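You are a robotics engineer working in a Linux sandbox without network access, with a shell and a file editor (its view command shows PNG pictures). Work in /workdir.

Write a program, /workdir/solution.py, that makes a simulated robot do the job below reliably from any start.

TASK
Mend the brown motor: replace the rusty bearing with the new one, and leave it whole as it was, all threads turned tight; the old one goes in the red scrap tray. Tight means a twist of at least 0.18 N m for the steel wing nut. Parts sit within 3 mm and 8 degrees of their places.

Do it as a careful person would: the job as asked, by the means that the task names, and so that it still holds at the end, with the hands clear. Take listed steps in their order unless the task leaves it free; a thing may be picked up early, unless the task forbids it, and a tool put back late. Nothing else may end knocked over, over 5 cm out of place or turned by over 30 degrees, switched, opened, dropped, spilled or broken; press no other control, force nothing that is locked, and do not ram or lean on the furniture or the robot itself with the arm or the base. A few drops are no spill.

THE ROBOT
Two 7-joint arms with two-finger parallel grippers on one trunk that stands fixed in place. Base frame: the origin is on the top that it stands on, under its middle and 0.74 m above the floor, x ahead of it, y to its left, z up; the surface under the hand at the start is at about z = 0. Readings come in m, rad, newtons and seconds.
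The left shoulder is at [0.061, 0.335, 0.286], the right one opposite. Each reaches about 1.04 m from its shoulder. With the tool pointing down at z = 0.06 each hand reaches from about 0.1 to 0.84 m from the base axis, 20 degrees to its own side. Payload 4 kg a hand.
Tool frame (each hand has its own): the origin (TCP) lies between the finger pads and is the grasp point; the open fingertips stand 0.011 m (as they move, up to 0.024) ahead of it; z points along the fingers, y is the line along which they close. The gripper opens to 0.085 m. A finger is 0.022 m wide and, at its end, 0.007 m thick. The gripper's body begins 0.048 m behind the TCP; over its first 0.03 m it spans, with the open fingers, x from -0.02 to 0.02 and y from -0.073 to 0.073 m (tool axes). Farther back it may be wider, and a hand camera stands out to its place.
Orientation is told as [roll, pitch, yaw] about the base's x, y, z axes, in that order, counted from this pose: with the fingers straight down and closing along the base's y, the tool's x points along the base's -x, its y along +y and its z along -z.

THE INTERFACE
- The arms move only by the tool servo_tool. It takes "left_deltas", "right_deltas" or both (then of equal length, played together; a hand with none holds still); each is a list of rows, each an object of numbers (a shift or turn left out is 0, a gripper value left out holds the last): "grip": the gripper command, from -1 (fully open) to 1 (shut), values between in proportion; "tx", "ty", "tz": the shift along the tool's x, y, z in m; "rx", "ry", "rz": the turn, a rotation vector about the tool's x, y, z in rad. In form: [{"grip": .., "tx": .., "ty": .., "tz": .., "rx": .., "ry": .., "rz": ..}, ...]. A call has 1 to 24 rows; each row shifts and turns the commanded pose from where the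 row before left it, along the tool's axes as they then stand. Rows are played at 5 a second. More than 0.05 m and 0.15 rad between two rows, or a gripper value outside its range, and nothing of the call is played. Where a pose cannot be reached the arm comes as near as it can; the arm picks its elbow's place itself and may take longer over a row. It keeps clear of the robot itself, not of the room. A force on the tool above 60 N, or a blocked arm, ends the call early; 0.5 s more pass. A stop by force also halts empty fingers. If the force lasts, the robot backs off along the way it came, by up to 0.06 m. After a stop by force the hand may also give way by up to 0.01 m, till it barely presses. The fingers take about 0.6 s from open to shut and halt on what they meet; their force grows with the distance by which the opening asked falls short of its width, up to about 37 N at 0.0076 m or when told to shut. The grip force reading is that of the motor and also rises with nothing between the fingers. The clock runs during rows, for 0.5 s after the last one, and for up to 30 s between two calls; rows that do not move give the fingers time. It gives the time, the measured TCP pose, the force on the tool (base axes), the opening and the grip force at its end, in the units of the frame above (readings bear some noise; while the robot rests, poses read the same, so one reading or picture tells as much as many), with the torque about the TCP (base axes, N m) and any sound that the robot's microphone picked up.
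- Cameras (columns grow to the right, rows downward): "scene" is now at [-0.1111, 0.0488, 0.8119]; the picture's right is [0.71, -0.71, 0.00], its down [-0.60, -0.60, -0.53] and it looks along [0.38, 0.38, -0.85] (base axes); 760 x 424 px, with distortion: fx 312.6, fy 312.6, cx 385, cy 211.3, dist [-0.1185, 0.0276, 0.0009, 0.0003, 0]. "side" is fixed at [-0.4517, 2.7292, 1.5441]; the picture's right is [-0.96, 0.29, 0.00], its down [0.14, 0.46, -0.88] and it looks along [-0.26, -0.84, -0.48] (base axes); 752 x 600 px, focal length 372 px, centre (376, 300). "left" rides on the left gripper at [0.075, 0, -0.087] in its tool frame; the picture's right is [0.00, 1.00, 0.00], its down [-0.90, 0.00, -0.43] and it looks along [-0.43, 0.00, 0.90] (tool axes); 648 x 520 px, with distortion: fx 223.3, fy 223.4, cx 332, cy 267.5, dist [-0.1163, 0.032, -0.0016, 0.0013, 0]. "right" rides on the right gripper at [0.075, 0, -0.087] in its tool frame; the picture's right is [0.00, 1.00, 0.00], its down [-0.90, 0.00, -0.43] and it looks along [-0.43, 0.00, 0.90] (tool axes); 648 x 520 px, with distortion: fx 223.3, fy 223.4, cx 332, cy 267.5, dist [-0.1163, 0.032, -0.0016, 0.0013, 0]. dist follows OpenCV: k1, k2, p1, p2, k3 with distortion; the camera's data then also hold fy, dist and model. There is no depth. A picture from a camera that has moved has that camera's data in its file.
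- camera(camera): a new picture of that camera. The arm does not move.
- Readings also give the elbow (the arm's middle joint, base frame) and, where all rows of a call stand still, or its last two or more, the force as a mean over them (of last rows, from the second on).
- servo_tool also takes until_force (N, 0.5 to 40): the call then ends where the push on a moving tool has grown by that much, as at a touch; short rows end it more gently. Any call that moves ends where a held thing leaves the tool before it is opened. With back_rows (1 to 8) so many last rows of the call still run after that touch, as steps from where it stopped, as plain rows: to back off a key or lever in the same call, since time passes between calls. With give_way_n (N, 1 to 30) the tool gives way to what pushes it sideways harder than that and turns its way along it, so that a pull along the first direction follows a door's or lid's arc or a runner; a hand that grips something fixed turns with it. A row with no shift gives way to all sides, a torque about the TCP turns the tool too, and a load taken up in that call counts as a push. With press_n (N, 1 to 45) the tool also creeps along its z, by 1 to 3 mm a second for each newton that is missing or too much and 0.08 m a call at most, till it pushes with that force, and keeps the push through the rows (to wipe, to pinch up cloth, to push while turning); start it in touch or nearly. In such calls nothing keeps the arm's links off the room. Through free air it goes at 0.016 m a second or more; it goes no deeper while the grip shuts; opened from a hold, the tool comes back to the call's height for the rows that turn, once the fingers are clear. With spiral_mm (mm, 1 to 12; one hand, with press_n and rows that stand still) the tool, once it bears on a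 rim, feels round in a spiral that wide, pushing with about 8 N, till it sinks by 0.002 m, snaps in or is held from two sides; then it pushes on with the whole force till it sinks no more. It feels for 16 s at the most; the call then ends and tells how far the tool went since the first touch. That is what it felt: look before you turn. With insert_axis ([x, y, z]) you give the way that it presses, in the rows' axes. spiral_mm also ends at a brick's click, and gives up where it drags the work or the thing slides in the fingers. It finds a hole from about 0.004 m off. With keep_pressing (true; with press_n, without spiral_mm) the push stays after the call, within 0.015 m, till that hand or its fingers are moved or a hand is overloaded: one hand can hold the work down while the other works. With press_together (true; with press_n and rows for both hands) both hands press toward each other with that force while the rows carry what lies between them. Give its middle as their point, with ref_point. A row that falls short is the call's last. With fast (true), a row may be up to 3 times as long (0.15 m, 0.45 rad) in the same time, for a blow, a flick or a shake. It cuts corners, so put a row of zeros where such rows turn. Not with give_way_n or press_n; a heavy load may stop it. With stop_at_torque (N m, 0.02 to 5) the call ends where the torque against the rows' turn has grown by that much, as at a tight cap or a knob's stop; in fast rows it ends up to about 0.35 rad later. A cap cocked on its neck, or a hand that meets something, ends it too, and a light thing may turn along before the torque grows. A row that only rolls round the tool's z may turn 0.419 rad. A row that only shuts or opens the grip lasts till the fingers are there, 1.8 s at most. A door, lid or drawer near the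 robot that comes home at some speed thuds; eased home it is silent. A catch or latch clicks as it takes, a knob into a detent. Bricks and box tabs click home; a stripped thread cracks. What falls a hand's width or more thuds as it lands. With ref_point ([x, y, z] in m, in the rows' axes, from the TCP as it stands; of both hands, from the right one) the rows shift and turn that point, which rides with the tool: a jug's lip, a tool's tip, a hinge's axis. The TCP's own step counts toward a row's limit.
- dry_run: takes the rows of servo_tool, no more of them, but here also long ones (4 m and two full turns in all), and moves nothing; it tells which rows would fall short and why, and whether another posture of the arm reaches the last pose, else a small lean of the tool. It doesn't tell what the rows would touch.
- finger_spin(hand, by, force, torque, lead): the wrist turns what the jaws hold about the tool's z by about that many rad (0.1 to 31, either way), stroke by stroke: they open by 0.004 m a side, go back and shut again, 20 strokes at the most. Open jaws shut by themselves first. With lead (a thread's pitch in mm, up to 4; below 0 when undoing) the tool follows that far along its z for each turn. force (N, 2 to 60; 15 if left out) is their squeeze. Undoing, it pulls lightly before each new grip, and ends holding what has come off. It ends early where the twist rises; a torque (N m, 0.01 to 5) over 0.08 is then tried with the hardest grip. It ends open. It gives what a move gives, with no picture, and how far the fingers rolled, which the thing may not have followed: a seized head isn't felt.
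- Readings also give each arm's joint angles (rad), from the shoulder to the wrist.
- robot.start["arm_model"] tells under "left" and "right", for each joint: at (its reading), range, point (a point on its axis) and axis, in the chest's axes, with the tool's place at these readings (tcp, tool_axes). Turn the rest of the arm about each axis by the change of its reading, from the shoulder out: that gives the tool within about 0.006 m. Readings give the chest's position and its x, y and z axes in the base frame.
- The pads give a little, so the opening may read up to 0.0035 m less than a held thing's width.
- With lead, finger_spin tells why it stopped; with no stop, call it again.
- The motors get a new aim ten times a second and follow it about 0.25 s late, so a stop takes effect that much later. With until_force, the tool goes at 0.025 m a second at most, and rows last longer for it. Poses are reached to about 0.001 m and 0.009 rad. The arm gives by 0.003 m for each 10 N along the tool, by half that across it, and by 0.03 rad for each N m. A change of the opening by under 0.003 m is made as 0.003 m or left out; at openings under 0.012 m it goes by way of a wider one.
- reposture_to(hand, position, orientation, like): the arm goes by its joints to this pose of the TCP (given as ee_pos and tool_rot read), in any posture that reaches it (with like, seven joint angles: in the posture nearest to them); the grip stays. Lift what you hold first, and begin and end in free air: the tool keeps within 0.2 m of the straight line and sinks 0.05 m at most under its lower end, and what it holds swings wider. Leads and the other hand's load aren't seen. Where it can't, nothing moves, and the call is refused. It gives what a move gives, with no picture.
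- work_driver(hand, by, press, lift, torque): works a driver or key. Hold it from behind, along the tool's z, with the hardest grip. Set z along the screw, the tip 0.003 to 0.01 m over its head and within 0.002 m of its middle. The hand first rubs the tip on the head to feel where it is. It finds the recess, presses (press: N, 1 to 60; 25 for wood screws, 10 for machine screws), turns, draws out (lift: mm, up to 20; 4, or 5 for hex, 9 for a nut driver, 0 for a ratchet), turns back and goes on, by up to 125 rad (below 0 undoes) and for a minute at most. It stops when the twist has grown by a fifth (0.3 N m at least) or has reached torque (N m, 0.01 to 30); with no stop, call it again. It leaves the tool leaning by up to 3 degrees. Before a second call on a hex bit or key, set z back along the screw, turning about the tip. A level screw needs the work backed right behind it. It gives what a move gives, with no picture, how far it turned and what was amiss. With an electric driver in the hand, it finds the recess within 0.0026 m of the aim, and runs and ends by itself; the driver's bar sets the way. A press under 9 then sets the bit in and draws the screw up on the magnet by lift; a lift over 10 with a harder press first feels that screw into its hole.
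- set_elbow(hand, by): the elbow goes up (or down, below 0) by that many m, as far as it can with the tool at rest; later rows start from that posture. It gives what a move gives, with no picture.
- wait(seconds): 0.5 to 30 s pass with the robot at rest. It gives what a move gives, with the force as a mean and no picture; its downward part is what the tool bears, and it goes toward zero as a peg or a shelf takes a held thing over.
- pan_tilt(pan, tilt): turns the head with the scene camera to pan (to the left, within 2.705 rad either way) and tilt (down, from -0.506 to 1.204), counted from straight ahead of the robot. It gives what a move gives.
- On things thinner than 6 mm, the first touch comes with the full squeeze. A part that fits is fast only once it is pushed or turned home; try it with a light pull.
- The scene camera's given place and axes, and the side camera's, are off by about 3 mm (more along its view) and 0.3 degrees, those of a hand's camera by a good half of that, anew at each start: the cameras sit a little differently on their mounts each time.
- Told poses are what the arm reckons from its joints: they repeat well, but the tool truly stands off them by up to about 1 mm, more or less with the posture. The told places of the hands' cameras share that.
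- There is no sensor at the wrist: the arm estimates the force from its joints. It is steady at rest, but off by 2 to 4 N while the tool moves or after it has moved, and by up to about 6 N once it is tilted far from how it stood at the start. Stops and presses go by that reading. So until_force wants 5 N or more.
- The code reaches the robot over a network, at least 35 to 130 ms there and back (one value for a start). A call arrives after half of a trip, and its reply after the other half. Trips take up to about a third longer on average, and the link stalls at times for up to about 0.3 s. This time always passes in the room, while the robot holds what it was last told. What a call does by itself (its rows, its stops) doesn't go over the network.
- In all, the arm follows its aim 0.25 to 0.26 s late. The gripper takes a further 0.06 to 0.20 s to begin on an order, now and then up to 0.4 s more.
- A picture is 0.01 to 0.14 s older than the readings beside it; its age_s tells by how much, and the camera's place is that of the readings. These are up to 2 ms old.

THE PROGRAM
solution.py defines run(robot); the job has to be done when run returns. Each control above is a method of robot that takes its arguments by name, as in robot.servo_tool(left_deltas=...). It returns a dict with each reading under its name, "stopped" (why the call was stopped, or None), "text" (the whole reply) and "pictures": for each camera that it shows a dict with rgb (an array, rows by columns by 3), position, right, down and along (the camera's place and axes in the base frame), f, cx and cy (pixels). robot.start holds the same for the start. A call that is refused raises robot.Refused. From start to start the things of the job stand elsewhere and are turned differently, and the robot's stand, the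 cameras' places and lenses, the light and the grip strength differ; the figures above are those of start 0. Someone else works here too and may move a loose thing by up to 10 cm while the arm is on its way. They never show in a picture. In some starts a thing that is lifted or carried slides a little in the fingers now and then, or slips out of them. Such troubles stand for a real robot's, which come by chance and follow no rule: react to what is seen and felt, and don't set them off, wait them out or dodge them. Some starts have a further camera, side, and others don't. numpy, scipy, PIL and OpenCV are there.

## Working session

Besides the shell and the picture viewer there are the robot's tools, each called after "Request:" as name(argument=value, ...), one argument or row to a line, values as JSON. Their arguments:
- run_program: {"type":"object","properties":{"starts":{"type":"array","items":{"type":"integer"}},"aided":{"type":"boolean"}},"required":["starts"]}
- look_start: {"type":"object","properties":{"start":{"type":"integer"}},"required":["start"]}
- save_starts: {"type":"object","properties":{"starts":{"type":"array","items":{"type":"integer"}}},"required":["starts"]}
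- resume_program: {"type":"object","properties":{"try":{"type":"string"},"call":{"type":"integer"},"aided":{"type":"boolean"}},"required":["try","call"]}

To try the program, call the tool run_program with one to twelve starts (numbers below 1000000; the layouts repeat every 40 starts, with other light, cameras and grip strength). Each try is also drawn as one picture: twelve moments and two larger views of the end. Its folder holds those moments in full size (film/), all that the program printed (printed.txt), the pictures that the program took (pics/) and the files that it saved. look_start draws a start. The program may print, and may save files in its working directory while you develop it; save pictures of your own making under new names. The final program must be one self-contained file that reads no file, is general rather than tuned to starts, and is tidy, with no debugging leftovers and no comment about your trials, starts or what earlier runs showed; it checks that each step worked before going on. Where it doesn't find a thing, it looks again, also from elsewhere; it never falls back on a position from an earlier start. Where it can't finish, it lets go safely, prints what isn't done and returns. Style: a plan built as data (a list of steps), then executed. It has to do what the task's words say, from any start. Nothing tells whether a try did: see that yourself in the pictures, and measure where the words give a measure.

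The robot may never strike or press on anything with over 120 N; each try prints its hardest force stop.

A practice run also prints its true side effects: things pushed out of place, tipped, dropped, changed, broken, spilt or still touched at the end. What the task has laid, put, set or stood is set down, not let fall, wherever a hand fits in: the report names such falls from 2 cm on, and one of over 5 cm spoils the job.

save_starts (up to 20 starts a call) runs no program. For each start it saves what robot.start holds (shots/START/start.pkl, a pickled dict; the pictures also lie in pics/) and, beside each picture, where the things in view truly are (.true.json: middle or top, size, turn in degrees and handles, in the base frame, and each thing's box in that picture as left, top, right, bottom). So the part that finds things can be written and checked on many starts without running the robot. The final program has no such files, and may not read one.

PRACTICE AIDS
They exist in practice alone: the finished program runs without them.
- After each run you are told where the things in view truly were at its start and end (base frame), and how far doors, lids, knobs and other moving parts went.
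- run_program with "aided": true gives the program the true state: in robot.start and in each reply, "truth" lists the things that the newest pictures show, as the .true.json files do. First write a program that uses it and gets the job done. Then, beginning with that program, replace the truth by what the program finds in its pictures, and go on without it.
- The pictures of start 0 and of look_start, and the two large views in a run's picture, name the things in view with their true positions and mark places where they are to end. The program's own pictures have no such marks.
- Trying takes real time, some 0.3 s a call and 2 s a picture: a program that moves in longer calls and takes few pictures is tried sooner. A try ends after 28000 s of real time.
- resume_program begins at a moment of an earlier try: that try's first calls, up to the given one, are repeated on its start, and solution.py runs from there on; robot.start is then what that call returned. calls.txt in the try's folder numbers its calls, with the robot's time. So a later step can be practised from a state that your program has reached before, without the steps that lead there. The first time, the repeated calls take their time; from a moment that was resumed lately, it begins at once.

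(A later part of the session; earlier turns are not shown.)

```bash
cd /workdir && wc -l src/*.py && cat src/a_vision.py
```

```text
  389 src/a_vision.py
  158 src/b_hand.py
  646 src/c_job.py
   99 src/z_dev.py
 1292 total
"""Mend the brown motor: swap its rusty bearing for the new one and close it up tight.

The left arm does the work, guided by its hand camera and by touch.
Lengths are in metres, angles in radians, places in the base frame.
"""
from collections import namedtuple
from dataclasses import dataclass
from itertools import product

import cv2
import numpy as np
from scipy.ndimage import gaussian_filter
from scipy.optimize import least_squares
from scipy.spatial.transform import Rotation

UP = np.array([0.0, 0.0, 1.0])
THIRD = 2 * np.pi / 3

# ------------------------------------------------------------------ what the things are like

BOARD_TOP = 0.009
BOARD_MIDDLE = np.array([0.0, -0.015])      # along and across the board, from the motor's axis
BOARD_HALF = np.array([0.35, 0.17])
BOARD_COLOUR = np.array([180.0, 148.0, 95.0])
TRAY_SIDE, TRAY_FLOOR, TRAY_RIM = 0.11, 0.013, 0.031
MOTOR_RADIUS, SHAFT_TOP = 0.096, 0.13
STUD_CIRCLE, STUD_TOP = 0.0864, 0.0648
THREAD_PITCH, THREAD_LENGTH = 0.001, 0.006
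WING = ((0.009, 0.0125), (0.011, 0.015), (0.013, 0.0175))   # its upper edge: radius, height

# A round thing is found by the mean of a picture feature over rings about its axis (bands),
# and measured by the circles at which a feature rises or falls outward (edges).
Band = namedtuple("Band", "feature inner outer weight")
Edge = namedtuple("Edge", "feature radius height rise")
Pose = namedtuple("Pose", "foot axis score")


@dataclass(frozen=True)
class Kind:
    radius: float
    face: float             # height over the foot of the plane in which the bands lie
    bands: tuple
    outline: tuple          # radii and heights of cylinders that hold it
    edges: tuple = ()
    clear_score: float = 0.2
    seat: float = 0.0       # height of the foot in the whole motor
    entry: float = 0.0      # height of the foot at which it meets its shaft or stud
    hang: float = 0.0       # how far under the TCP the foot is held
    width: float = 0.0      # between the pads
    gap: float = 0.0        # opening with which the fingers pass it
    squeeze: float = 0.0    # opening asked for to hold it


MOTOR = Kind(
    radius=MOTOR_RADIUS, outline=((MOTOR_RADIUS, STUD_TOP), (0.008, SHAFT_TOP)), face=0.0, seat=0.0484,
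    bands=(Band("light", 0.057, 0.065, 1), Band("light", 0.068, 0.080, -1)),
    edges=(Edge("blue", 0.0660, 0.0, -1), Edge("blue", 0.0559, 0.0, 1)))
COVER = Kind(
    radius=MOTOR_RADIUS, outline=((MOTOR_RADIUS, 0.018), (0.048, 0.036), (0.025, 0.048)),
    face=0.0171, seat=0.048, entry=0.086,
    hang=0.052, width=0.045, gap=0.07,
    bands=(Band("green", 0.0485, 0.052, 1), Band("green", 0.036, 0.046, -0.5),
           Band("green", 0.055, 0.090, -0.8), Band("green", 0.099, 0.106, 0.3)),
    edges=(Edge("gold", 0.0479, 0.0173, 1), Edge("gold", 0.0525, 0.0170, -1),
           Edge("gold", 0.0958, 0.0029, 1)))
CANOPY = Kind(
    radius=0.0275, outline=((0.0275, 0.024),), face=0.024, seat=0.096, entry=SHAFT_TOP,
    hang=0.032, width=0.053, gap=0.075, squeeze=0.045,
    bands=(Band("light", 0.025, 0.027, 1), Band("light", 0.029, 0.034, -0.7),
           Band("light", 0.018, 0.023, -0.3)),
    edges=(Edge("blue", 0.02726, 0.0242, -1), Edge("blue", 0.02474, 0.0242, 1)))
NEW_BEARING = Kind(
    radius=0.0175, outline=((0.0175, 0.011),), face=0.011, seat=0.068, entry=SHAFT_TOP,
    hang=0.025, width=0.034, gap=0.05,
    bands=(Band("light", 0.0080, 0.0102, 0.5), Band("light", 0.0113, 0.0136, -1),
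           Band("light", 0.0147, 0.0168, 0.5),
           Band("grey", 0.008, 0.017, 0.5), Band("grey", 0.020, 0.025, -0.5)),
    edges=(Edge("blue", 0.01408, 0.0109, 1), Edge("blue", 0.01075, 0.0109, -1)))
RUSTY_BEARING = Kind(
    radius=0.0175, outline=((0.0175, 0.011),), face=0.011, seat=0.068, entry=SHAFT_TOP,
    hang=0.024, width=0.034, gap=0.05,
    bands=(Band("rust", 0.011, 0.0175, 1), Band("rust", 0.0175, 0.022, -1)))
NUT = Kind(
    radius=0.0145, outline=((0.0145, 0.018),), face=0.008, seat=0.051, entry=STUD_TOP,
    hang=0.027, width=0.0125, gap=0.024,
    bands=(Band("grey", 0.0035, 0.0066, 1), Band("grey", 0.0066, 0.010, -1)),
    edges=(Edge("blue", 0.00315, 0.008, 1), Edge("blue", 0.00635, 0.008, -1)))
STUD_BANDS = (Band("grey", 0.0, 0.0028, 1), Band("grey", 0.0028, 0.0055, -1))
HOLE_BANDS = (Band("green", 0.0, 0.0032, 1), Band("green", 0.0036, 0.0065, -1))

# ------------------------------------------------------------------ geometry


def polar(radius, angle):
    angle = np.asarray(angle, float)
    return radius * np.stack([np.cos(angle), np.sin(angle), 0 * angle], -1)


def at_height(point, z):
    return np.array([point[0], point[1], z])


def apart(a, b):
    """Distance seen from above."""
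    return np.linalg.norm(np.asarray(a)[..., :2] - np.asarray(b)[..., :2], axis=-1)


def nearest_alike(angle, near, period):
    return angle + period * np.round((near - angle) / period)


def tilt_of(axis):
    return np.arccos(np.clip(axis[2], -1, 1))


def plane_axes(axis):
    first = np.cross([0.0, 1.0, 0.0], axis)
    first /= np.linalg.norm(first)
    return first, np.cross(axis, first)


def plane_grid(centre, axis, count, step):
    first, second = plane_axes(axis)
    line = np.arange(-count, count + 1) * step
    return centre + line[None, :, None] * first + line[:, None, None] * second


TILTED_AXES = [UP] + [np.cos(tilt) * UP + polar(np.sin(tilt), side)
                      for tilt in (0.25, 0.5) for side in np.arange(8) * np.pi / 4]

# ------------------------------------------------------------------ pictures


class View:
    """A picture of the hand camera, with its colours balanced and its mount error taken out."""

    FINGER_SLOPE = 0.085    # the fingers stand in the picture below this ray

    def __init__(self, picture, mount, gains):
        self.rgb = (picture["rgb"] * gains).astype(np.float32)
        self.told_place = np.array(picture["position"], float)
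        self.told_axes = Rotation.from_matrix(
            np.column_stack([picture["right"], picture["down"], picture["along"]])).as_matrix()
        self.focal = np.array([picture["f"], picture.get("fy", picture["f"])])
        self.middle = np.array([picture["cx"], picture["cy"]])
        self.lens = picture.get("dist", np.zeros(5))
        self.shows_hand = False
        self.remount(mount)
        red, green, blue = np.log(cv2.GaussianBlur(self.rgb, (0, 0), 0.5) + 8).transpose(2, 0, 1)
        self.features = {
            "rgb": self.rgb,
            "blue": self.rgb[..., 2].copy(),
            "gold": self.rgb[..., 1] - 0.9 * self.rgb[..., 2],
            "light": blue.copy(),
            "grey": blue - red,
            "red": red - green,
            "yellow": green - blue,
            "green": 2 * green - red - blue,
            "rust": np.clip(np.minimum(red - green - 0.3, green - blue - 0.2), 0, 0.3) / 0.5,
        }

    def remount(self, mount):
        self.place = self.told_place + self.told_axes @ mount[:3]
        self.axes = self.told_axes @ Rotation.from_rotvec(mount[3:]).as_matrix()

    def rays(self, points):
        local = (points - self.place) @ self.axes
        return np.clip(local / np.maximum(local[..., 2:], 1e-3), -4, 4)

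    def pixels(self, points):
        x, y, _ = np.moveaxis(self.rays(points), -1, 0)
        k1, k2, p1, p2, k3 = self.lens
        r2 = x * x + y * y
        radial = 1 + r2 * (k1 + r2 * (k2 + r2 * k3))
        bent = np.stack([x * radial + 2 * p1 * x * y + p2 * (r2 + 2 * x * x),
                         y * radial + 2 * p2 * x * y + p1 * (r2 + 2 * y * y)], -1)
        return (bent * self.focal + self.middle).astype(np.float32)

    def sees(self, points):
        pixels = self.pixels(points)
        inside = np.all((pixels > 2) & (pixels < np.array(self.rgb.shape[1::-1]) - 3), -1)
        return inside & (self.shows_hand | (self.rays(points)[..., 1] < self.FINGER_SLOPE))

    def sample(self, feature, points):
        return cv2.remap(self.features[feature], self.pixels(points), None, cv2.INTER_CUBIC)

    def pixel_size(self, point):
        return np.linalg.norm(point - self.place) / self.focal[0]

    def band_scores(self, bands, centre, axis, span, step):
        """The points of a plane about centre, and how well the bands fit about each."""
        pad = int(max(band.outer for band in bands) / step) + 2
        points = plane_grid(centre, axis, int(span / step) + pad, step)
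        seen = self.sees(points).astype(np.float32)
        radius = np.hypot(*np.mgrid[-pad:pad + 1, -pad:pad + 1]) * step
        samples = {name: self.sample(name, points) * seen for name in {b.feature for b in bands}}
        scores, shown = 0, True
        for band in bands:
            ring = (np.clip((radius - band.inner) / step + 0.5, 0, 1)
                    * np.clip((band.outer - radius) / step + 0.5, 0, 1))
            ring /= ring.sum()
            share = cv2.filter2D(seen, -1, ring)
            mean = cv2.filter2D(samples[band.feature], -1, ring) / np.maximum(share, 0.01)
            scores, shown = scores + band.weight * mean, shown & (share > 0.6)
        return points[pad:-pad, pad:-pad], (scores * shown)[pad:-pad, pad:-pad]

    def trace(self, edge, foot, axis, reach, count):
        """The rays to an edge, looked for within reach of where it should be."""
        centre = foot + edge.height * axis
        step = self.pixel_size(centre) / 3
        radii = edge.radius + np.arange(-reach - 6 * step, reach + 6 * step, step)
        spokes = polar(1, np.arange(3 * count) * THIRD / count)[:, :2] @ np.array(plane_axes(axis))
        profiles = self.sample(edge.feature, centre + spokes[:, None] * radii[:, None])
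        profiles = gaussian_filter(profiles, (1.2, 2), mode=("wrap", "nearest"))[::3]
        slopes, radii = edge.rise * np.gradient(profiles, axis=1)[:, 5:-5], radii[5:-5]
        best = np.clip(slopes.argmax(1), 1, len(radii) - 2)
        before, peak, after = (slopes[np.arange(count), best + k] for k in (-1, 0, 1))
        shift = 0.5 * (before - after) / np.minimum(before - 2 * peak + after, -1e-9)
        points = centre + spokes[::3] * (radii[best] + step * np.clip(shift, -1, 1))[:, None]
        sharp = (peak >= np.maximum(before, after)) & (peak > 0.25 * np.percentile(peak, 75))
        return self.rays(points[sharp & (peak > 0) & self.sees(points)])

    def misses(self, rays, edge, foot, axis):
        """By how many pixels the rays miss the edge."""
        centre = foot + edge.height * axis
        ways = rays @ self.axes.T
        hits = self.place + ways * (((centre - self.place) @ axis) / (ways @ axis))[:, None]
        return (np.linalg.norm(hits - centre, axis=1) - edge.radius) / self.pixel_size(centre)


def best_match(views, bands, face, near, span, step, heights=None, axes=(UP,), allowed=None):
    """The pose about near at which the bands fit all views best."""
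    best = Pose(np.array(near, float), UP, -np.inf)
    for height in [near[2]] if heights is None else heights:
        for axis in axes:
            centre = at_height(near, height + face)
            maps = [view.band_scores(bands, centre, axis, span, step) for view in views]
            feet, scores = maps[0][0] - face * axis, np.mean([m[1] for m in maps], 0)
            if allowed is not None:
                scores = np.where(allowed(feet), scores, -np.inf)
            index = np.unravel_index(scores.argmax(), scores.shape)
            if scores[index] > best.score:
                best = Pose(feet[index], axis, float(scores[index]))
    return best


def fit_edges(views, edges, pose, freedoms, count=90):
    """Refine a pose in its first freedoms of x, y, z and two tilts.

    The score is the share of the circles that was seen where the pose has them.
    """
    def posed(change):
        change = np.r_[change, np.zeros(6 - freedoms)]
        return pose.foot + change[:3], Rotation.from_rotvec(30 * change[3:]).apply(pose.axis)

    def misses(change):
        foot, axis = posed(change)
        return np.concatenate([view.misses(rays, edge, foot, axis) for view, edge, rays in traces])

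    change = np.zeros(freedoms)
    for reach in (0.002, 0.0013, 0.001):
        traces = [(view, edge, view.trace(edge, *posed(change), reach, count))
                  for view in views for edge in edges]
        if sum(len(rays) for _, _, rays in traces) < 20:
            return pose._replace(score=0.0)
        change = least_squares(misses, change, loss="cauchy", f_scale=0.4, x_scale=0.001).x
    return Pose(*posed(change), np.sum(np.abs(misses(change)) < 0.6) / (count * len(traces)))


def fit_mount(views, foot, mount):
    """The camera's mount error and the motor's place, from views of the closed motor."""
    traces = []
    for view in views:
        rough = best_match([view], COVER.bands, COVER.face, foot, 0.02, 0.001)
        own = fit_edges([view], COVER.edges, rough, 3)
        traces += [(view, edge, view.trace(edge, own.foot, UP, 0.001, 90)) for edge in COVER.edges]

    def misses(values):
        for view in views:
            view.remount(values[:6])
        centre = at_height(values[6:], COVER.seat)
        return np.concatenate([view.misses(rays, edge, centre, UP) for view, edge, rays in traces]
                              + [values[:3] / 0.007, values[3:6] / 0.005])

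    values = np.r_[mount, foot[:2]]
    for scale in (3.0, 0.5):
        values = least_squares(misses, values, loss="cauchy", f_scale=scale, x_scale=0.001).x
    return values[:6], at_height(values[6:], 0), np.median(np.abs(misses(values)))


def threefold_angle(view, bands, centre, axis=UP):
    """The angle of three like spots on the stud circle, and how clearly they show."""
    step = 0.0004
    _, scores = view.band_scores(bands, centre, axis, STUD_CIRCLE + 0.003, step)
    angles = np.arange(0, THIRD, 0.0005)
    spots = polar(STUD_CIRCLE / step, angles + THIRD * np.arange(3)[:, None])[..., :2]
    along = cv2.remap(scores, (spots + len(scores) // 2).astype(np.float32), None, cv2.INTER_CUBIC)
    total = np.clip(along, 0, None).sum(0)
    return angles[total.argmax()], total.max() - np.median(total)


def wing_angle(view, foot):
    """The direction of an upright nut's wings."""
    angles = np.arange(0, np.pi, 0.02)
    wings = np.stack([foot + polar(side * radius, angles) + height * UP
                      for radius, height in WING for side in (1, -1)])
    return angles[gaussian_filter(view.sample("grey", wings).mean(0), 2, mode="wrap").argmax()]


def find_tray(view, near, span):
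    """The middle of the red tray's floor, or None."""
    step = 0.002
    points = plane_grid(at_height(near, (TRAY_RIM + TRAY_FLOOR) / 2), UP, int(span / step), step)
    red = (view.sample("red", points) > 0.62) & (view.sample("yellow", points) < 0.35)
    red = cv2.morphologyEx((red & view.sees(points)).astype(np.uint8), cv2.MORPH_OPEN, np.ones((3, 3)))
    outlines, _ = cv2.findContours(red, cv2.RETR_EXTERNAL, cv2.CHAIN_APPROX_NONE)
    for outline in sorted(outlines, key=cv2.contourArea, reverse=True):
        middle, sides, _ = cv2.minAreaRect(outline)
        if (np.all(np.abs(np.array(sides) * step - TRAY_SIDE) < 0.018)
                and cv2.contourArea(outline) > 0.7 * sides[0] * sides[1]):
            return at_height(points[0, 0] + np.r_[middle, 0] * step, TRAY_FLOOR)
    return None


class Board:
    """The board that carries the motor, and a map of where it is bare."""

    STEP = 0.002

    def __init__(self, motor, views):
        """Turn the board's outline about the motor till it fits the wood in the views."""
        self.motor = at_height(motor, BOARD_TOP)
        self.points = plane_grid(self.motor, UP, int(0.42 / self.STEP), self.STEP)
        self.bare = np.zeros(self.points.shape[:2], bool)
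        points = self.points[::2, ::2]
        votes = 0
        for view in views:
            light = view.sample("light", points) > np.log(0.85 * BOARD_COLOUR[2])
            votes += view.sees(points) * ((light & self.looks_bare(view, points)) - 0.5)
        fits = {}
        for self.angle in np.radians(np.arange(0, 360, 0.5)):
            fits[self.angle] = votes[self.inset(points) > 0].sum()
        self.angle = max(fits, key=fits.get)

    @staticmethod
    def looks_bare(view, points):
        red, yellow = -np.diff(np.log(BOARD_COLOUR + 8))
        return ((np.abs(gaussian_filter(view.sample("red", points), 1) - red) < 0.1)
                & (np.abs(gaussian_filter(view.sample("yellow", points), 1) - yellow) < 0.13))

    def point(self, along, across):
        return self.motor + polar(along, self.angle) + polar(across, self.angle + np.pi / 2)

    def inset(self, points):
        """How far inside the board's outline the points lie."""
        local = (points - self.motor) @ polar(1, [self.angle, self.angle + np.pi / 2]).T
        return np.min(BOARD_HALF - np.abs(local - BOARD_MIDDLE), -1)

    def update(self, view):
        below = apart(self.points, view.place) < 0.75 * (view.place[2] - BOARD_TOP)
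        fresh = below & view.sees(self.points)
        self.bare[fresh] = self.looks_bare(view, self.points)[fresh]

    def room(self, discs, but=None):
        """For each map point, the distance to the nearest disc or thing seen on the board."""
        free = self.bare | (self.inset(self.points) < 0.008)
        if but is not None:
            free |= apart(self.points, but[0]) < but[1]
        for centre, radius in discs:
            free &= apart(self.points, centre) > radius
        return cv2.distanceTransform(free.astype(np.uint8), cv2.DIST_L2, 5) * self.STEP

    def read(self, grid, points):
        cells = np.round((points - self.points[0, 0])[..., :2] / self.STEP).astype(int)
        cells = np.clip(cells, 0, len(grid) - 1)
        return grid[cells[..., 1], cells[..., 0]]


def find_motor(view, near, span):
    """The closed motor's place and the gains that balance the colours by the board round it."""
    rough = best_match([view], COVER.bands, COVER.face, at_height(near, COVER.seat), span, 0.002)
    pose = fit_edges([view], COVER.edges, rough, 3)
    if pose.score < 0.3 or abs(pose.foot[2] - COVER.seat) > 0.015:
        return None, None
    around = at_height(pose.foot, BOARD_TOP) + np.stack(
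        [polar(radius, np.arange(0, 2 * np.pi, 0.05)) for radius in (0.125, 0.135, 0.145)])
    colour = np.median(view.sample("rgb", around)[view.sees(around)], 0)
    return at_height(pose.foot, 0), BOARD_COLOUR / colour
```

```bash
cd /workdir && cat src/b_hand.py
```

```text
# ------------------------------------------------------------------ the arm


class Setback(Exception):
    """A step did not go as it should. It may be begun anew."""


class Hand:
    """The left hand, fingers down, and its camera."""

    FULL_OPENING = 0.085
    FINGER_TIP = 0.024                      # ahead of the TCP, at the most
    CAMERA_OUT = 0.075                      # along the tool's x
    ROW_SHIFT, ROW_TURN, ROW_ROLL = 0.045, 0.14, 0.41
    WRIST_REACH = (0.262, 0.712)            # from the shoulder
    DOWN = np.diag([-1.0, 1.0, -1.0])
    ROW_KEYS = ("tx", "ty", "tz", "rx", "ry", "rz")
    # How finely the arm follows its aim: sideways, in height, in tilt and in yaw.
    GRAIN = ((slice(0, 2), 0.0008), (slice(2, 3), 0.0008), (slice(3, 5), 0.009), (slice(5, 6), 0.0065))

    def __init__(self, robot):
        self.robot, self.reading = robot, robot.start
        model = robot.start["arm_model"]["left"]
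        self.shoulder = np.add(robot.start["chest position"], model["point"][1])
        self.length = np.linalg.norm(np.subtract(model["point"][5], model["tcp"]))
        self.easy_yaw = self.reading["left_tool_rot"][2] + self.wrist
        self.mount, self.gains = np.zeros(6), np.ones(3)
        self.aim, self.aim_axes = self.place, self.axes

    @property
    def place(self):
        return np.array(self.reading["left_ee_pos"])

    @property
    def axes(self):
        return Rotation.from_euler("xyz", self.reading["left_tool_rot"]).as_matrix() @ self.DOWN

    @property
    def wrist(self):
        return self.reading["left_joint angles"][6]

    @property
    def yaw(self):
        return nearest_alike(self.reading["left_tool_rot"][2], self.easy_yaw - self.wrist, 2 * np.pi)

    @property
    def opening(self):
        return self.reading["left_opening"]

    @property
    def outline(self):
        """Radii about the tool's axis, and how far under the TCP the hand comes within each."""
        jaw = self.opening / 2
        return [(jaw + 0.016, self.FINGER_TIP), (jaw + 0.04, 0.0), (0.075, -0.045), (0.1, -0.065)]

    @property
    def twist(self):
        """The torque against a clockwise turn."""
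        return self.reading["left_moment"][2]

    def lean_for(self, place):
        """The least lean away from the shoulder, or toward it, with which the arm gets there."""
        outward = at_height(place - self.shoulder, 0) / apart(place, self.shoulder)
        leans = np.array(sorted(np.arange(-100, 101) * 0.005, key=abs))
        wrists = place + self.length * (np.outer(np.cos(leans), UP) + np.outer(np.sin(leans), outward))
        reach = np.linalg.norm(wrists - self.shoulder, axis=1)
        reached = (reach > self.WRIST_REACH[0]) & (reach < self.WRIST_REACH[1])
        return leans[reached.argmax()] * np.cross(UP, outward)

    def axes_for(self, place, yaw):
        turn = Rotation.from_rotvec(self.lean_for(place)) * Rotation.from_rotvec(yaw * UP)
        return turn.as_matrix() @ self.DOWN

    def rows_through(self, poses, step=ROW_SHIFT):
        """Rows from the present aim through the given places and axes."""
        place, axes, rows = self.aim, self.aim_axes, []
        for goal, goal_axes in poses:
            turn = Rotation.from_matrix(axes.T @ goal_axes).as_rotvec()
            count = 1 + int(max(np.linalg.norm(goal - place) / step, np.linalg.norm(turn) / self.ROW_TURN))
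            for _ in range(count):
                values = np.r_[axes.T @ (goal - place), turn] / count
                rows.append(dict(zip(self.ROW_KEYS, values.tolist())))
                axes = axes @ Rotation.from_rotvec(turn / count).as_matrix()
            place = goal
        return rows

    def roll_rows(self, turn, step=ROW_ROLL):
        """Rows that add this turn to the yaw."""
        count = 1 + int(abs(turn) / step)
        return [{"rz": float(-turn / count)}] * count

    def grip_row(self, opening):
        return {"grip": 1 - 2 * opening / self.FULL_OPENING}

    def follow(self, rows):
        """Carry the aim along rows just played; where the tool is further off than its grain, trust the tool."""
        for row in rows:
            values = np.array([row.get(key, 0.0) for key in self.ROW_KEYS])
            self.aim = self.aim + self.aim_axes @ values[:3]
            self.aim_axes = self.aim_axes @ Rotation.from_rotvec(values[3:]).as_matrix()
        lead = np.r_[self.aim - self.place, Rotation.from_matrix(self.aim_axes @ self.axes.T).as_rotvec()]
        for group, grain in self.GRAIN:
            size = np.linalg.norm(lead[group])
            if size > grain:
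                lead[group] *= 0.0 if size > 3 * grain else 0.5 * grain / size
        self.aim, self.aim_axes = self.place + lead[:3], Rotation.from_rotvec(lead[3:]).as_matrix() @ self.axes

    def play(self, rows, **options):
        """Play rows; tell whether they were stopped on the way."""
        for first in range(0, len(rows), 24):
            self.reading = self.robot.servo_tool(left_deltas=rows[first:first + 24], **options)
            self.follow(rows[first:first + 24])
            if self.reading["stopped"]:
                return True
        return False

    def go(self, rows):
        """Play rows that nothing should stop."""
        if self.play(rows):
            raise Setback(self.reading["stopped"])

    def settle(self, place, axes):
        """Take out what is left of the way to a pose."""
        for _ in range(4):
            if np.allclose(self.aim, place, atol=1e-4) and np.allclose(self.aim_axes, axes, atol=1e-3):
                return
            self.go(self.rows_through([(place, axes)]) + [{}])
        if np.linalg.norm(place - self.place) > 0.003:
            raise Setback("the arm does not get to its place")

    def turn_to(self, yaw):
        self.go(self.roll_rows(yaw - self.yaw) + [{}])

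    def rows_to_height(self, z, step):
        return self.rows_through([(at_height(self.aim, z), self.aim_axes)], step)

    def rise_to(self, z, step=ROW_SHIFT):
        if z > self.aim[2] + 0.001:
            self.go(self.rows_to_height(z, step))

    def feel_down(self, z, step, force=6):
        """Go straight down to z, or till something bears; tell whether it does."""
        return self.play(self.rows_to_height(z, step) + [{}], until_force=force)

    def feel_round(self):
        """Let a held part that bears on the shaft's end find its way onto it."""
        self.play([{}] * 6, press_n=8, spiral_mm=4)

    def grip(self, opening):
        self.go([self.grip_row(opening)])

    def wait(self, seconds):
        self.reading = self.robot.wait(seconds=seconds)

    def view(self):
        self.wait(0.5)
        return View(self.robot.camera(camera="left")["pictures"]["left"], self.mount, self.gains)
```

```bash
cd /workdir && sed -n 1,380p src/c_job.py
```

```text
# ------------------------------------------------------------------ the job

LOOK_HEIGHT, SURVEY_HEIGHT = 0.175, 0.27
LEVEL = 0.07                # a part that leans less than this can go onto the shaft
TIGHT_TWIST = 0.40          # about twice what is asked for, as the reading is rough


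@dataclass
class Part:
    name: str
    kind: Kind
    foot: np.ndarray = None     # where it was last seen or felt
    turn: float = 0.0           # by which the hand has turned it; while it is held, less the hand's yaw


class Job:
    def __init__(self, robot):
        self.hand = Hand(robot)
        self.parts = {name: Part(name, kind) for name, kind in PARTS.items()}
        self.home = self.hand.easy_yaw      # the yaw with the wrist in the middle of its range
        self.motor = self.board = self.tray = self.stud_angle = None
        self.load = None                    # the part in the hand
        self.load_pose = None               # its foot and axis in the tool frame
        self.drift = np.zeros(3)            # by which the last stroke on a nut drew the hand aside

    # ---- moving

    @property
    def hang(self):
        """How far the lowest point of hand and load lies under the TCP."""
        return self.load_pose.foot[2] if self.load else Hand.FINGER_TIP

    def on_motor(self, foot):
        return apart(foot, self.motor) < MOTOR_RADIUS and foot[2] > BOARD_TOP + 0.025

    def clear_heights(self, path):
        """The TCP heights at which hand and load pass over everything along a path."""
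        if self.motor is None:
            return path[:, 2]
        things = [(self.motor, MOTOR)] + [(part.foot, part.kind) for part in self.parts.values()
                                          if part is not self.load and part.foot is not None]
        moving = self.hand.outline + ([(self.load.kind.radius, self.hang)] if self.load else [])
        heights = np.full(len(path), TRAY_RIM + self.hang)
        for foot, kind in things:
            for (radius, top), (reach, hang) in product(kind.outline, moving):
                near = apart(path, foot) < radius + reach + 0.006
                near = np.convolve(near, np.ones(3))[1:-1] > 0
                heights[near] = np.maximum(heights[near], foot[2] + top + hang)
        return np.maximum(path[:, 2], heights + 0.011)

    def travel(self, goal, yaw, lean_for=None):
        """Rise clear, turn, pass over what is in the way, and come down to the goal."""
        hand = self.hand
        spacing = 0.02 if self.load else 0.035
        path = np.linspace(hand.aim, goal, 2 + int(apart(hand.place, goal) / spacing))
        path[:, 2] = self.clear_heights(path)
        hand.rise_to(path[0, 2], 0.012 if self.load else Hand.ROW_SHIFT)
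        self.check_load()
        if abs(yaw - hand.yaw) > 0.4:
            hand.turn_to(yaw)
        axes = hand.axes_for(goal if lean_for is None else lean_for, yaw)
        poses = [(point, hand.axes_for(point, yaw)) for point in path[1:]] + [(goal, axes)]
        hand.go(hand.rows_through(poses, 0.025 if self.load else Hand.ROW_SHIFT) + [{}, {}])
        self.check_load()
        return axes

    def check_load(self):
        if self.load:
            self.load.foot = self.hand.place + self.hand.axes @ self.load_pose.foot
            if self.hand.opening < self.load.kind.width - 0.005:
                part, self.load = self.load, None
                part.turn += self.hand.yaw
                self.hand.wait(1.5)
                raise Setback(f"the {part.name} slipped out")

    def open_up(self):
        """Let go of the load where it stands, and rise clear of it."""
        self.check_load()
        part, self.load = self.load, None
        part.turn += self.hand.yaw
        self.hand.grip(part.kind.gap)
        self.hand.rise_to(self.hand.place[2] + 0.03, 0.015)

    # ---- looking

    def look_down(self, point, height=LOOK_HEIGHT):
        """A view from straight above the point."""
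        self.travel(at_height(point, height) + polar(Hand.CAMERA_OUT, self.home), self.home)
        view = self.hand.view()
        if self.board:
            self.board.update(view)
        return view

    def survey_points(self):
        return [self.board.point(along, BOARD_MIDDLE[1]) for along in (-0.16, 0.16)]

    def stud(self, index):
        return self.motor + polar(STUD_CIRCLE, self.stud_angle + index * THIRD)

    def measure_motor(self, view):
        """The motor stands loose and may have been nudged: find its axis again."""
        cover = self.parts["cover"]
        kind = COVER if cover is not self.load and self.seated(cover) else MOTOR
        rough = best_match([view], kind.bands, kind.face, at_height(self.motor, kind.seat), 0.02, 0.001)
        pose = fit_edges([view], kind.edges, rough, 2)
        if pose.score < 0.3:
            raise Setback("the motor is not to be seen where it was")
        self.motor = at_height(pose.foot, 0)

    def measure_studs(self, view, bands, height):
        angle, clearness = threefold_angle(view, bands, at_height(self.motor, height))
        if clearness < 0.1:
            raise Setback("the studs are not to be seen")
        self.stud_angle = nearest_alike(angle, self.stud_angle or angle, THIRD)

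    def seated(self, part):
        return (apart(part.foot, self.motor) < 0.004) and abs(part.foot[2] - part.kind.seat) < 0.003

    def may_lie(self, part, feet):
        """Where a part can be: on or beside the board, or on the motor."""
        off_axis = apart(feet, self.motor)
        raised = feet[..., 2] > BOARD_TOP + 0.02
        possible = np.where(raised, off_axis < MOTOR_RADIUS, off_axis > 0.09)
        if part.kind is NUT:
            possible &= off_axis > 0.025
            for other in self.parts.values():
                if other.kind is NUT and other is not part:
                    possible &= apart(feet, other.foot) > 0.016
        return possible & (self.board.inset(feet) > -0.04)

    def sight(self, part, view, span):
        """The likeliest place of a part in a view from above."""
        kind = part.kind
        heights = sorted({BOARD_TOP, MOTOR.seat, STUD_TOP, kind.seat})
        return best_match([view], kind.bands, kind.face, view.place, span, 0.001, heights,
                          allowed=lambda feet: self.may_lie(part, feet))

    def examine(self, part, guess, view):
        """The pose of a part from two sides, or None if it is not there."""
        kind = part.kind
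        if apart(view.place, guess) > 0.03:
            view = self.look_down(guess)
        views = [view, self.look_down(guess + polar(-0.07, self.home))]
        pose = best_match(views, kind.bands, kind.face, guess, 0.025, 0.001,
                          np.arange(0.001, max(kind.seat, STUD_TOP) + 0.01, 0.004))
        middle = pose.foot
        for axes in (TILTED_AXES if kind is NEW_BEARING else [UP], None):
            pose = best_match(views, kind.bands, kind.face, middle, 0.004, 0.0004,
                              middle[2] + np.arange(-0.003, 0.0031, 0.001 if axes is None else 0.003),
                              axes or [pose.axis])
            middle = pose.foot + kind.face * (pose.axis - UP)
        if pose.score < kind.clear_score:
            return None
        if kind.edges:
            pose = fit_edges(views, kind.edges, pose, 3 if kind is NUT else 5)
            if pose.score < 0.45:
                return None
        return self.at_rest(part, pose)

    def at_rest(self, part, pose):
        """The pose of a part that lies about flat on something whose height is known."""
        on_axis = apart(pose.foot, self.motor) < 0.004
        floor = part.kind.seat if on_axis else BOARD_TOP
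        doubt = 0.0025 if part.kind.edges else 0.01
        if abs(pose.foot[2] - floor) < doubt and tilt_of(pose.axis) < (3 if on_axis else 1) * LEVEL:
            return Pose(at_height(pose.foot + part.kind.face * pose.axis, floor), UP, pose.score)
        return pose

    def locate(self, part):
        """Find a part: first where it was last, then all over the board."""
        outlooks = [(part.foot, LOOK_HEIGHT, 0.12)] if part.foot is not None else []
        outlooks += [(point, SURVEY_HEIGHT, 0.22) for point in self.survey_points()]
        outlooks += [(self.board.point(along, across), LOOK_HEIGHT, 0.15)
                     for along in (-0.15, 0.0, 0.2) for across in (0.12, -0.12)]
        for point, height, span in outlooks:
            view = self.look_down(point, height)
            guess = self.sight(part, view, span)
            pose = guess.score > 0.6 * part.kind.clear_score and self.examine(part, guess.foot, view)
            if pose:
                part.foot = pose.foot
                return pose
        raise Setback(f"the {part.name} is not to be found")

    def locate_tray(self):
        outlooks = [(self.tray, 0.2)] if self.tray is not None else []
        for point, height in outlooks + [(point, SURVEY_HEIGHT) for point in self.survey_points()]:
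            view = self.look_down(point, height)
            self.tray = find_tray(view, view.place, 0.3)
            if self.tray is not None:
                return view
        raise Setback("the red tray is not to be found")

    def inspect_load(self):
        """See how the load sits in the fingers; tell whether it is level with the tool."""
        hand, kind = self.hand, self.load.kind
        view = hand.view()
        view.shows_hand = True
        foot, axis = hand.place + hand.axes @ self.load_pose.foot, hand.axes @ self.load_pose.axis
        rough = best_match([view], kind.bands, kind.face, foot, 0.012, 0.0006,
                           foot[2] + np.arange(-0.012, 0.0061, 0.002), [axis])
        pose = fit_edges([view], kind.edges, rough, 5)
        if pose.score < 0.3:
            return view, False
        self.load_pose = Pose(hand.axes.T @ (pose.foot - hand.place), hand.axes.T @ pose.axis, pose.score)
        return view, tilt_of(-self.load_pose.axis) < LEVEL

    # ---- taking and laying down

    def discs(self, but):
        """Centres and radii of the motor and of the parts other than this one."""
        return [(self.motor, MOTOR_RADIUS + 0.005)] + [
            (part.foot, part.kind.radius) for part in self.parts.values()
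            if part is not but and part.foot is not None]

    def free_spot(self, part, reserved=()):
        """A bare place on the board for a part, near where it is and easy to reach."""
        board, kind = self.board, part.kind
        points = board.points
        room = board.room(self.discs(part) + list(reserved))
        margin = 0.004 if kind is COVER else max(0.03, kind.gap / 2 + 0.02 - kind.radius)
        spare = room - kind.radius - margin
        inset = board.inset(points) - (0.7 * kind.radius if kind is COVER else kind.radius + 0.03)
        reach = apart(points, self.hand.shoulder)
        merit = (np.minimum(spare, 0.02) + 0.4 * np.minimum(inset, 0.03) + 0.15 * np.minimum(inset, 0.09) - 0.1 * apart(points, part.foot)
                 + 5 * np.minimum(spare, 0) + 3 * np.minimum(inset, 0)
                 - 3 * np.maximum(0.31 - reach, 0) - 1.5 * np.maximum(reach - 0.67, 0))
        index = np.unravel_index(merit.argmax(), merit.shape)
        if room[index] < kind.radius or inset[index] < -0.02:
            raise Setback(f"there is no room for the {part.name}")
        return points[index]

    def grip_yaw(self, part, pose):
        """The yaw that keeps the fingers off the neighbours and across a leaning part's slope."""
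        if part.kind is COVER or self.seated(part):
            return self.home
        yaws = self.home + np.arange(-1.9, 1.91, 0.05)
        room = self.board.room(self.discs(part), but=(pose.foot, part.kind.radius + 0.004))
        fingers = np.stack([pose.foot + polar(side * (part.kind.gap / 2 + out), yaws + np.pi / 2)
                            + polar(along, yaws)
                            for side in (1, -1) for out in (0, 0.012, 0.025) for along in (-0.011, 0, 0.011)])
        clearance = np.minimum(self.board.read(room, fingers).min(0), 0.012)
        slope = np.abs(polar(1, yaws + np.pi / 2) @ pose.axis) * (tilt_of(pose.axis) > LEVEL)
        overhang = np.maximum(-self.board.inset(pose.foot - polar(Hand.CAMERA_OUT, yaws)), 0)
        return yaws[np.argmax(clearance - 0.1 * slope - 0.03 * overhang - 0.001 * np.abs(yaws - self.home))]

    def close_on(self, part, pose, yaw):
        """Come down round a part and take hold of it."""
        hand, kind = self.hand, part.kind
        place = pose.foot + kind.face / 2 * (pose.axis - UP) + kind.hang * UP
        floor = BOARD_TOP if self.board.inset(place) > -0.017 else 0.0
        place[2] = max(place[2], floor + Hand.FINGER_TIP)
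        hand.grip(kind.gap)
        above = place + 0.025 * UP
        axes = self.travel(above, yaw, lean_for=place)
        hand.settle(above, axes)
        if hand.feel_down(place[2], 0.005, force=8):
            if hand.place[2] > place[2] + 0.003:
                raise Setback(f"the fingers met something beside the {part.name}")
            hand.rise_to(hand.place[2] + 0.003)
        else:
            hand.settle(place, axes)
        hand.grip(kind.squeeze)
        if abs(hand.opening - kind.width) > 0.004:
            hand.grip(kind.gap)
            raise Setback(f"the fingers missed the {part.name}")
        self.note_load(part, pose)

    def note_load(self, part, pose):
        to_tool = self.hand.axes.T
        self.load = part
        part.turn -= self.hand.yaw
        self.load_pose = Pose(to_tool @ (pose.foot - self.hand.place) * [1, 0, 1], to_tool @ pose.axis, 0)

    def take(self, part):
        pose = self.locate(part)
        self.close_on(part, pose, self.grip_yaw(part, pose))
        self.draw_out()

    def draw_out(self):
        """Bring a load that lies under the motor's flange out from under it."""
        hand, foot = self.hand, self.load.foot
        missing = MOTOR_RADIUS + self.load.kind.radius + 0.004 - apart(foot, self.motor)
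        if missing > 0 and not self.on_motor(foot):
            outward = at_height(foot - self.motor, 0) / apart(foot, self.motor)
            lifted = hand.aim + 0.003 * UP
            hand.go(hand.rows_through([(lifted, hand.aim_axes), (lifted + missing * outward, hand.aim_axes)], 0.005))

    def lay_down(self, spot, yaw):
        """Lower the load onto a spot till it bears, and let go."""
        hand, kind = self.hand, self.load.kind
        place = spot + self.hang * UP
        droop = kind.radius * np.sin(tilt_of(hand.axes_for(place, yaw) @ self.load_pose.axis))
        self.travel(place + (droop + 0.018) * UP, yaw, lean_for=place)
        touched = hand.feel_down(place[2] - 0.012, 0.003)
        self.check_load()
        if not touched or hand.place[2] > place[2] + droop + 0.014:
            raise Setback(f"the {self.load.name} does not come to rest on its spot")
        part = self.load
        self.open_up()
        part.foot = np.array(spot)

    def park(self):
        """Lay the load on the board, leaving room for the cover if that is still to come."""
        cover = self.parts["cover"]
        coming = cover is not self.load and self.on_motor(cover.foot)
        reserved = [(self.free_spot(cover), COVER.radius)] if coming else []
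        self.lay_down(self.free_spot(self.load, reserved), self.home)

    # ---- the steps

    def survey(self):
        """Find the motor, calibrate the camera on it, and map the board."""
        hand = self.hand
        start = hand.place
        for shift in [np.zeros(3)] + list(polar(0.15, self.home + np.pi + np.array([0, 1.3, -1.3]))):
            self.travel(at_height(start + shift, max(start[2], 0.3)), self.home)
            view = hand.view()
            self.motor, gains = find_motor(view, view.place, 0.35)
            if self.motor is not None:
                break
        else:
            raise Setback("the motor is not to be found")
        hand.gains = hand.gains * gains
        views = [self.look_down(self.motor, 0.3)]
        self.home = hand.yaw + hand.wrist
        for turn in (-2.35, -0.8, 0.8, 2.35):
            self.travel(at_height(self.motor, LOOK_HEIGHT), self.home + turn)
            views.append(hand.view())
        views.append(self.look_down(self.motor))
        mount, self.motor, miss = fit_mount(views, at_height(self.motor, COVER.seat), hand.mount)
        if miss > 0.6:
            raise Setback("the views of the motor do not agree")
        hand.mount = mount
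        self.board = Board(self.motor, views)
        self.measure_studs(views[-1], NUT.bands, NUT.seat + NUT.face)
        for part in self.parts.values():
            if part.kind is not NEW_BEARING:
                part.foot = at_height(self.motor, part.kind.seat)
        for index, name in enumerate(NUT_NAMES):
            self.parts[name].foot = at_height(self.stud(index), NUT.seat)
        self.map_board()

    def map_board(self):
        for point in self.survey_points():
            self.look_down(point, SURVEY_HEIGHT)

    def take_off(self, name):
        part = self.parts[name]
        self.take(part)
        self.park()
        if self.on_motor(self.locate(part).foot):
            raise Setback(f"the {name} is still on the motor")

    def scrap(self, name):
        part = self.parts[name]
        self.locate_tray()
        self.take(part)
        outward = at_height(self.tray - self.hand.shoulder, 0)
        yaw = nearest_alike(np.arctan2(outward[1], outward[0]), self.home, np.pi)
        self.travel(at_height(self.tray, 0.16) + 0.03 * polar(1, yaw), yaw)
        tray = find_tray(self.hand.view(), self.tray, 0.2)
        if tray is None:
            self.locate_tray()
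        self.tray = self.tray if tray is None else tray
        self.lay_down(self.tray + 0.008 * outward / np.linalg.norm(outward), yaw)
        view = self.locate_tray()
        seen = best_match([view], part.kind.bands, part.kind.face, self.tray, 0.04, 0.001)
        if seen.score < part.kind.clear_score:
            raise Setback(f"the {name} is not to be seen in the tray")
        part.foot = seen.foot

    def take_level(self, part):
        """Take a part; if it leans in the fingers, lay it flat and take it again."""
        for _ in range(3):
            self.take(part)
            self.hand.rise_to(self.hand.place[2] + 0.02, 0.012)
            if self.inspect_load()[1]:
                return
            self.park()
        raise Setback(f"the {part.name} does not sit level in the fingers")
```

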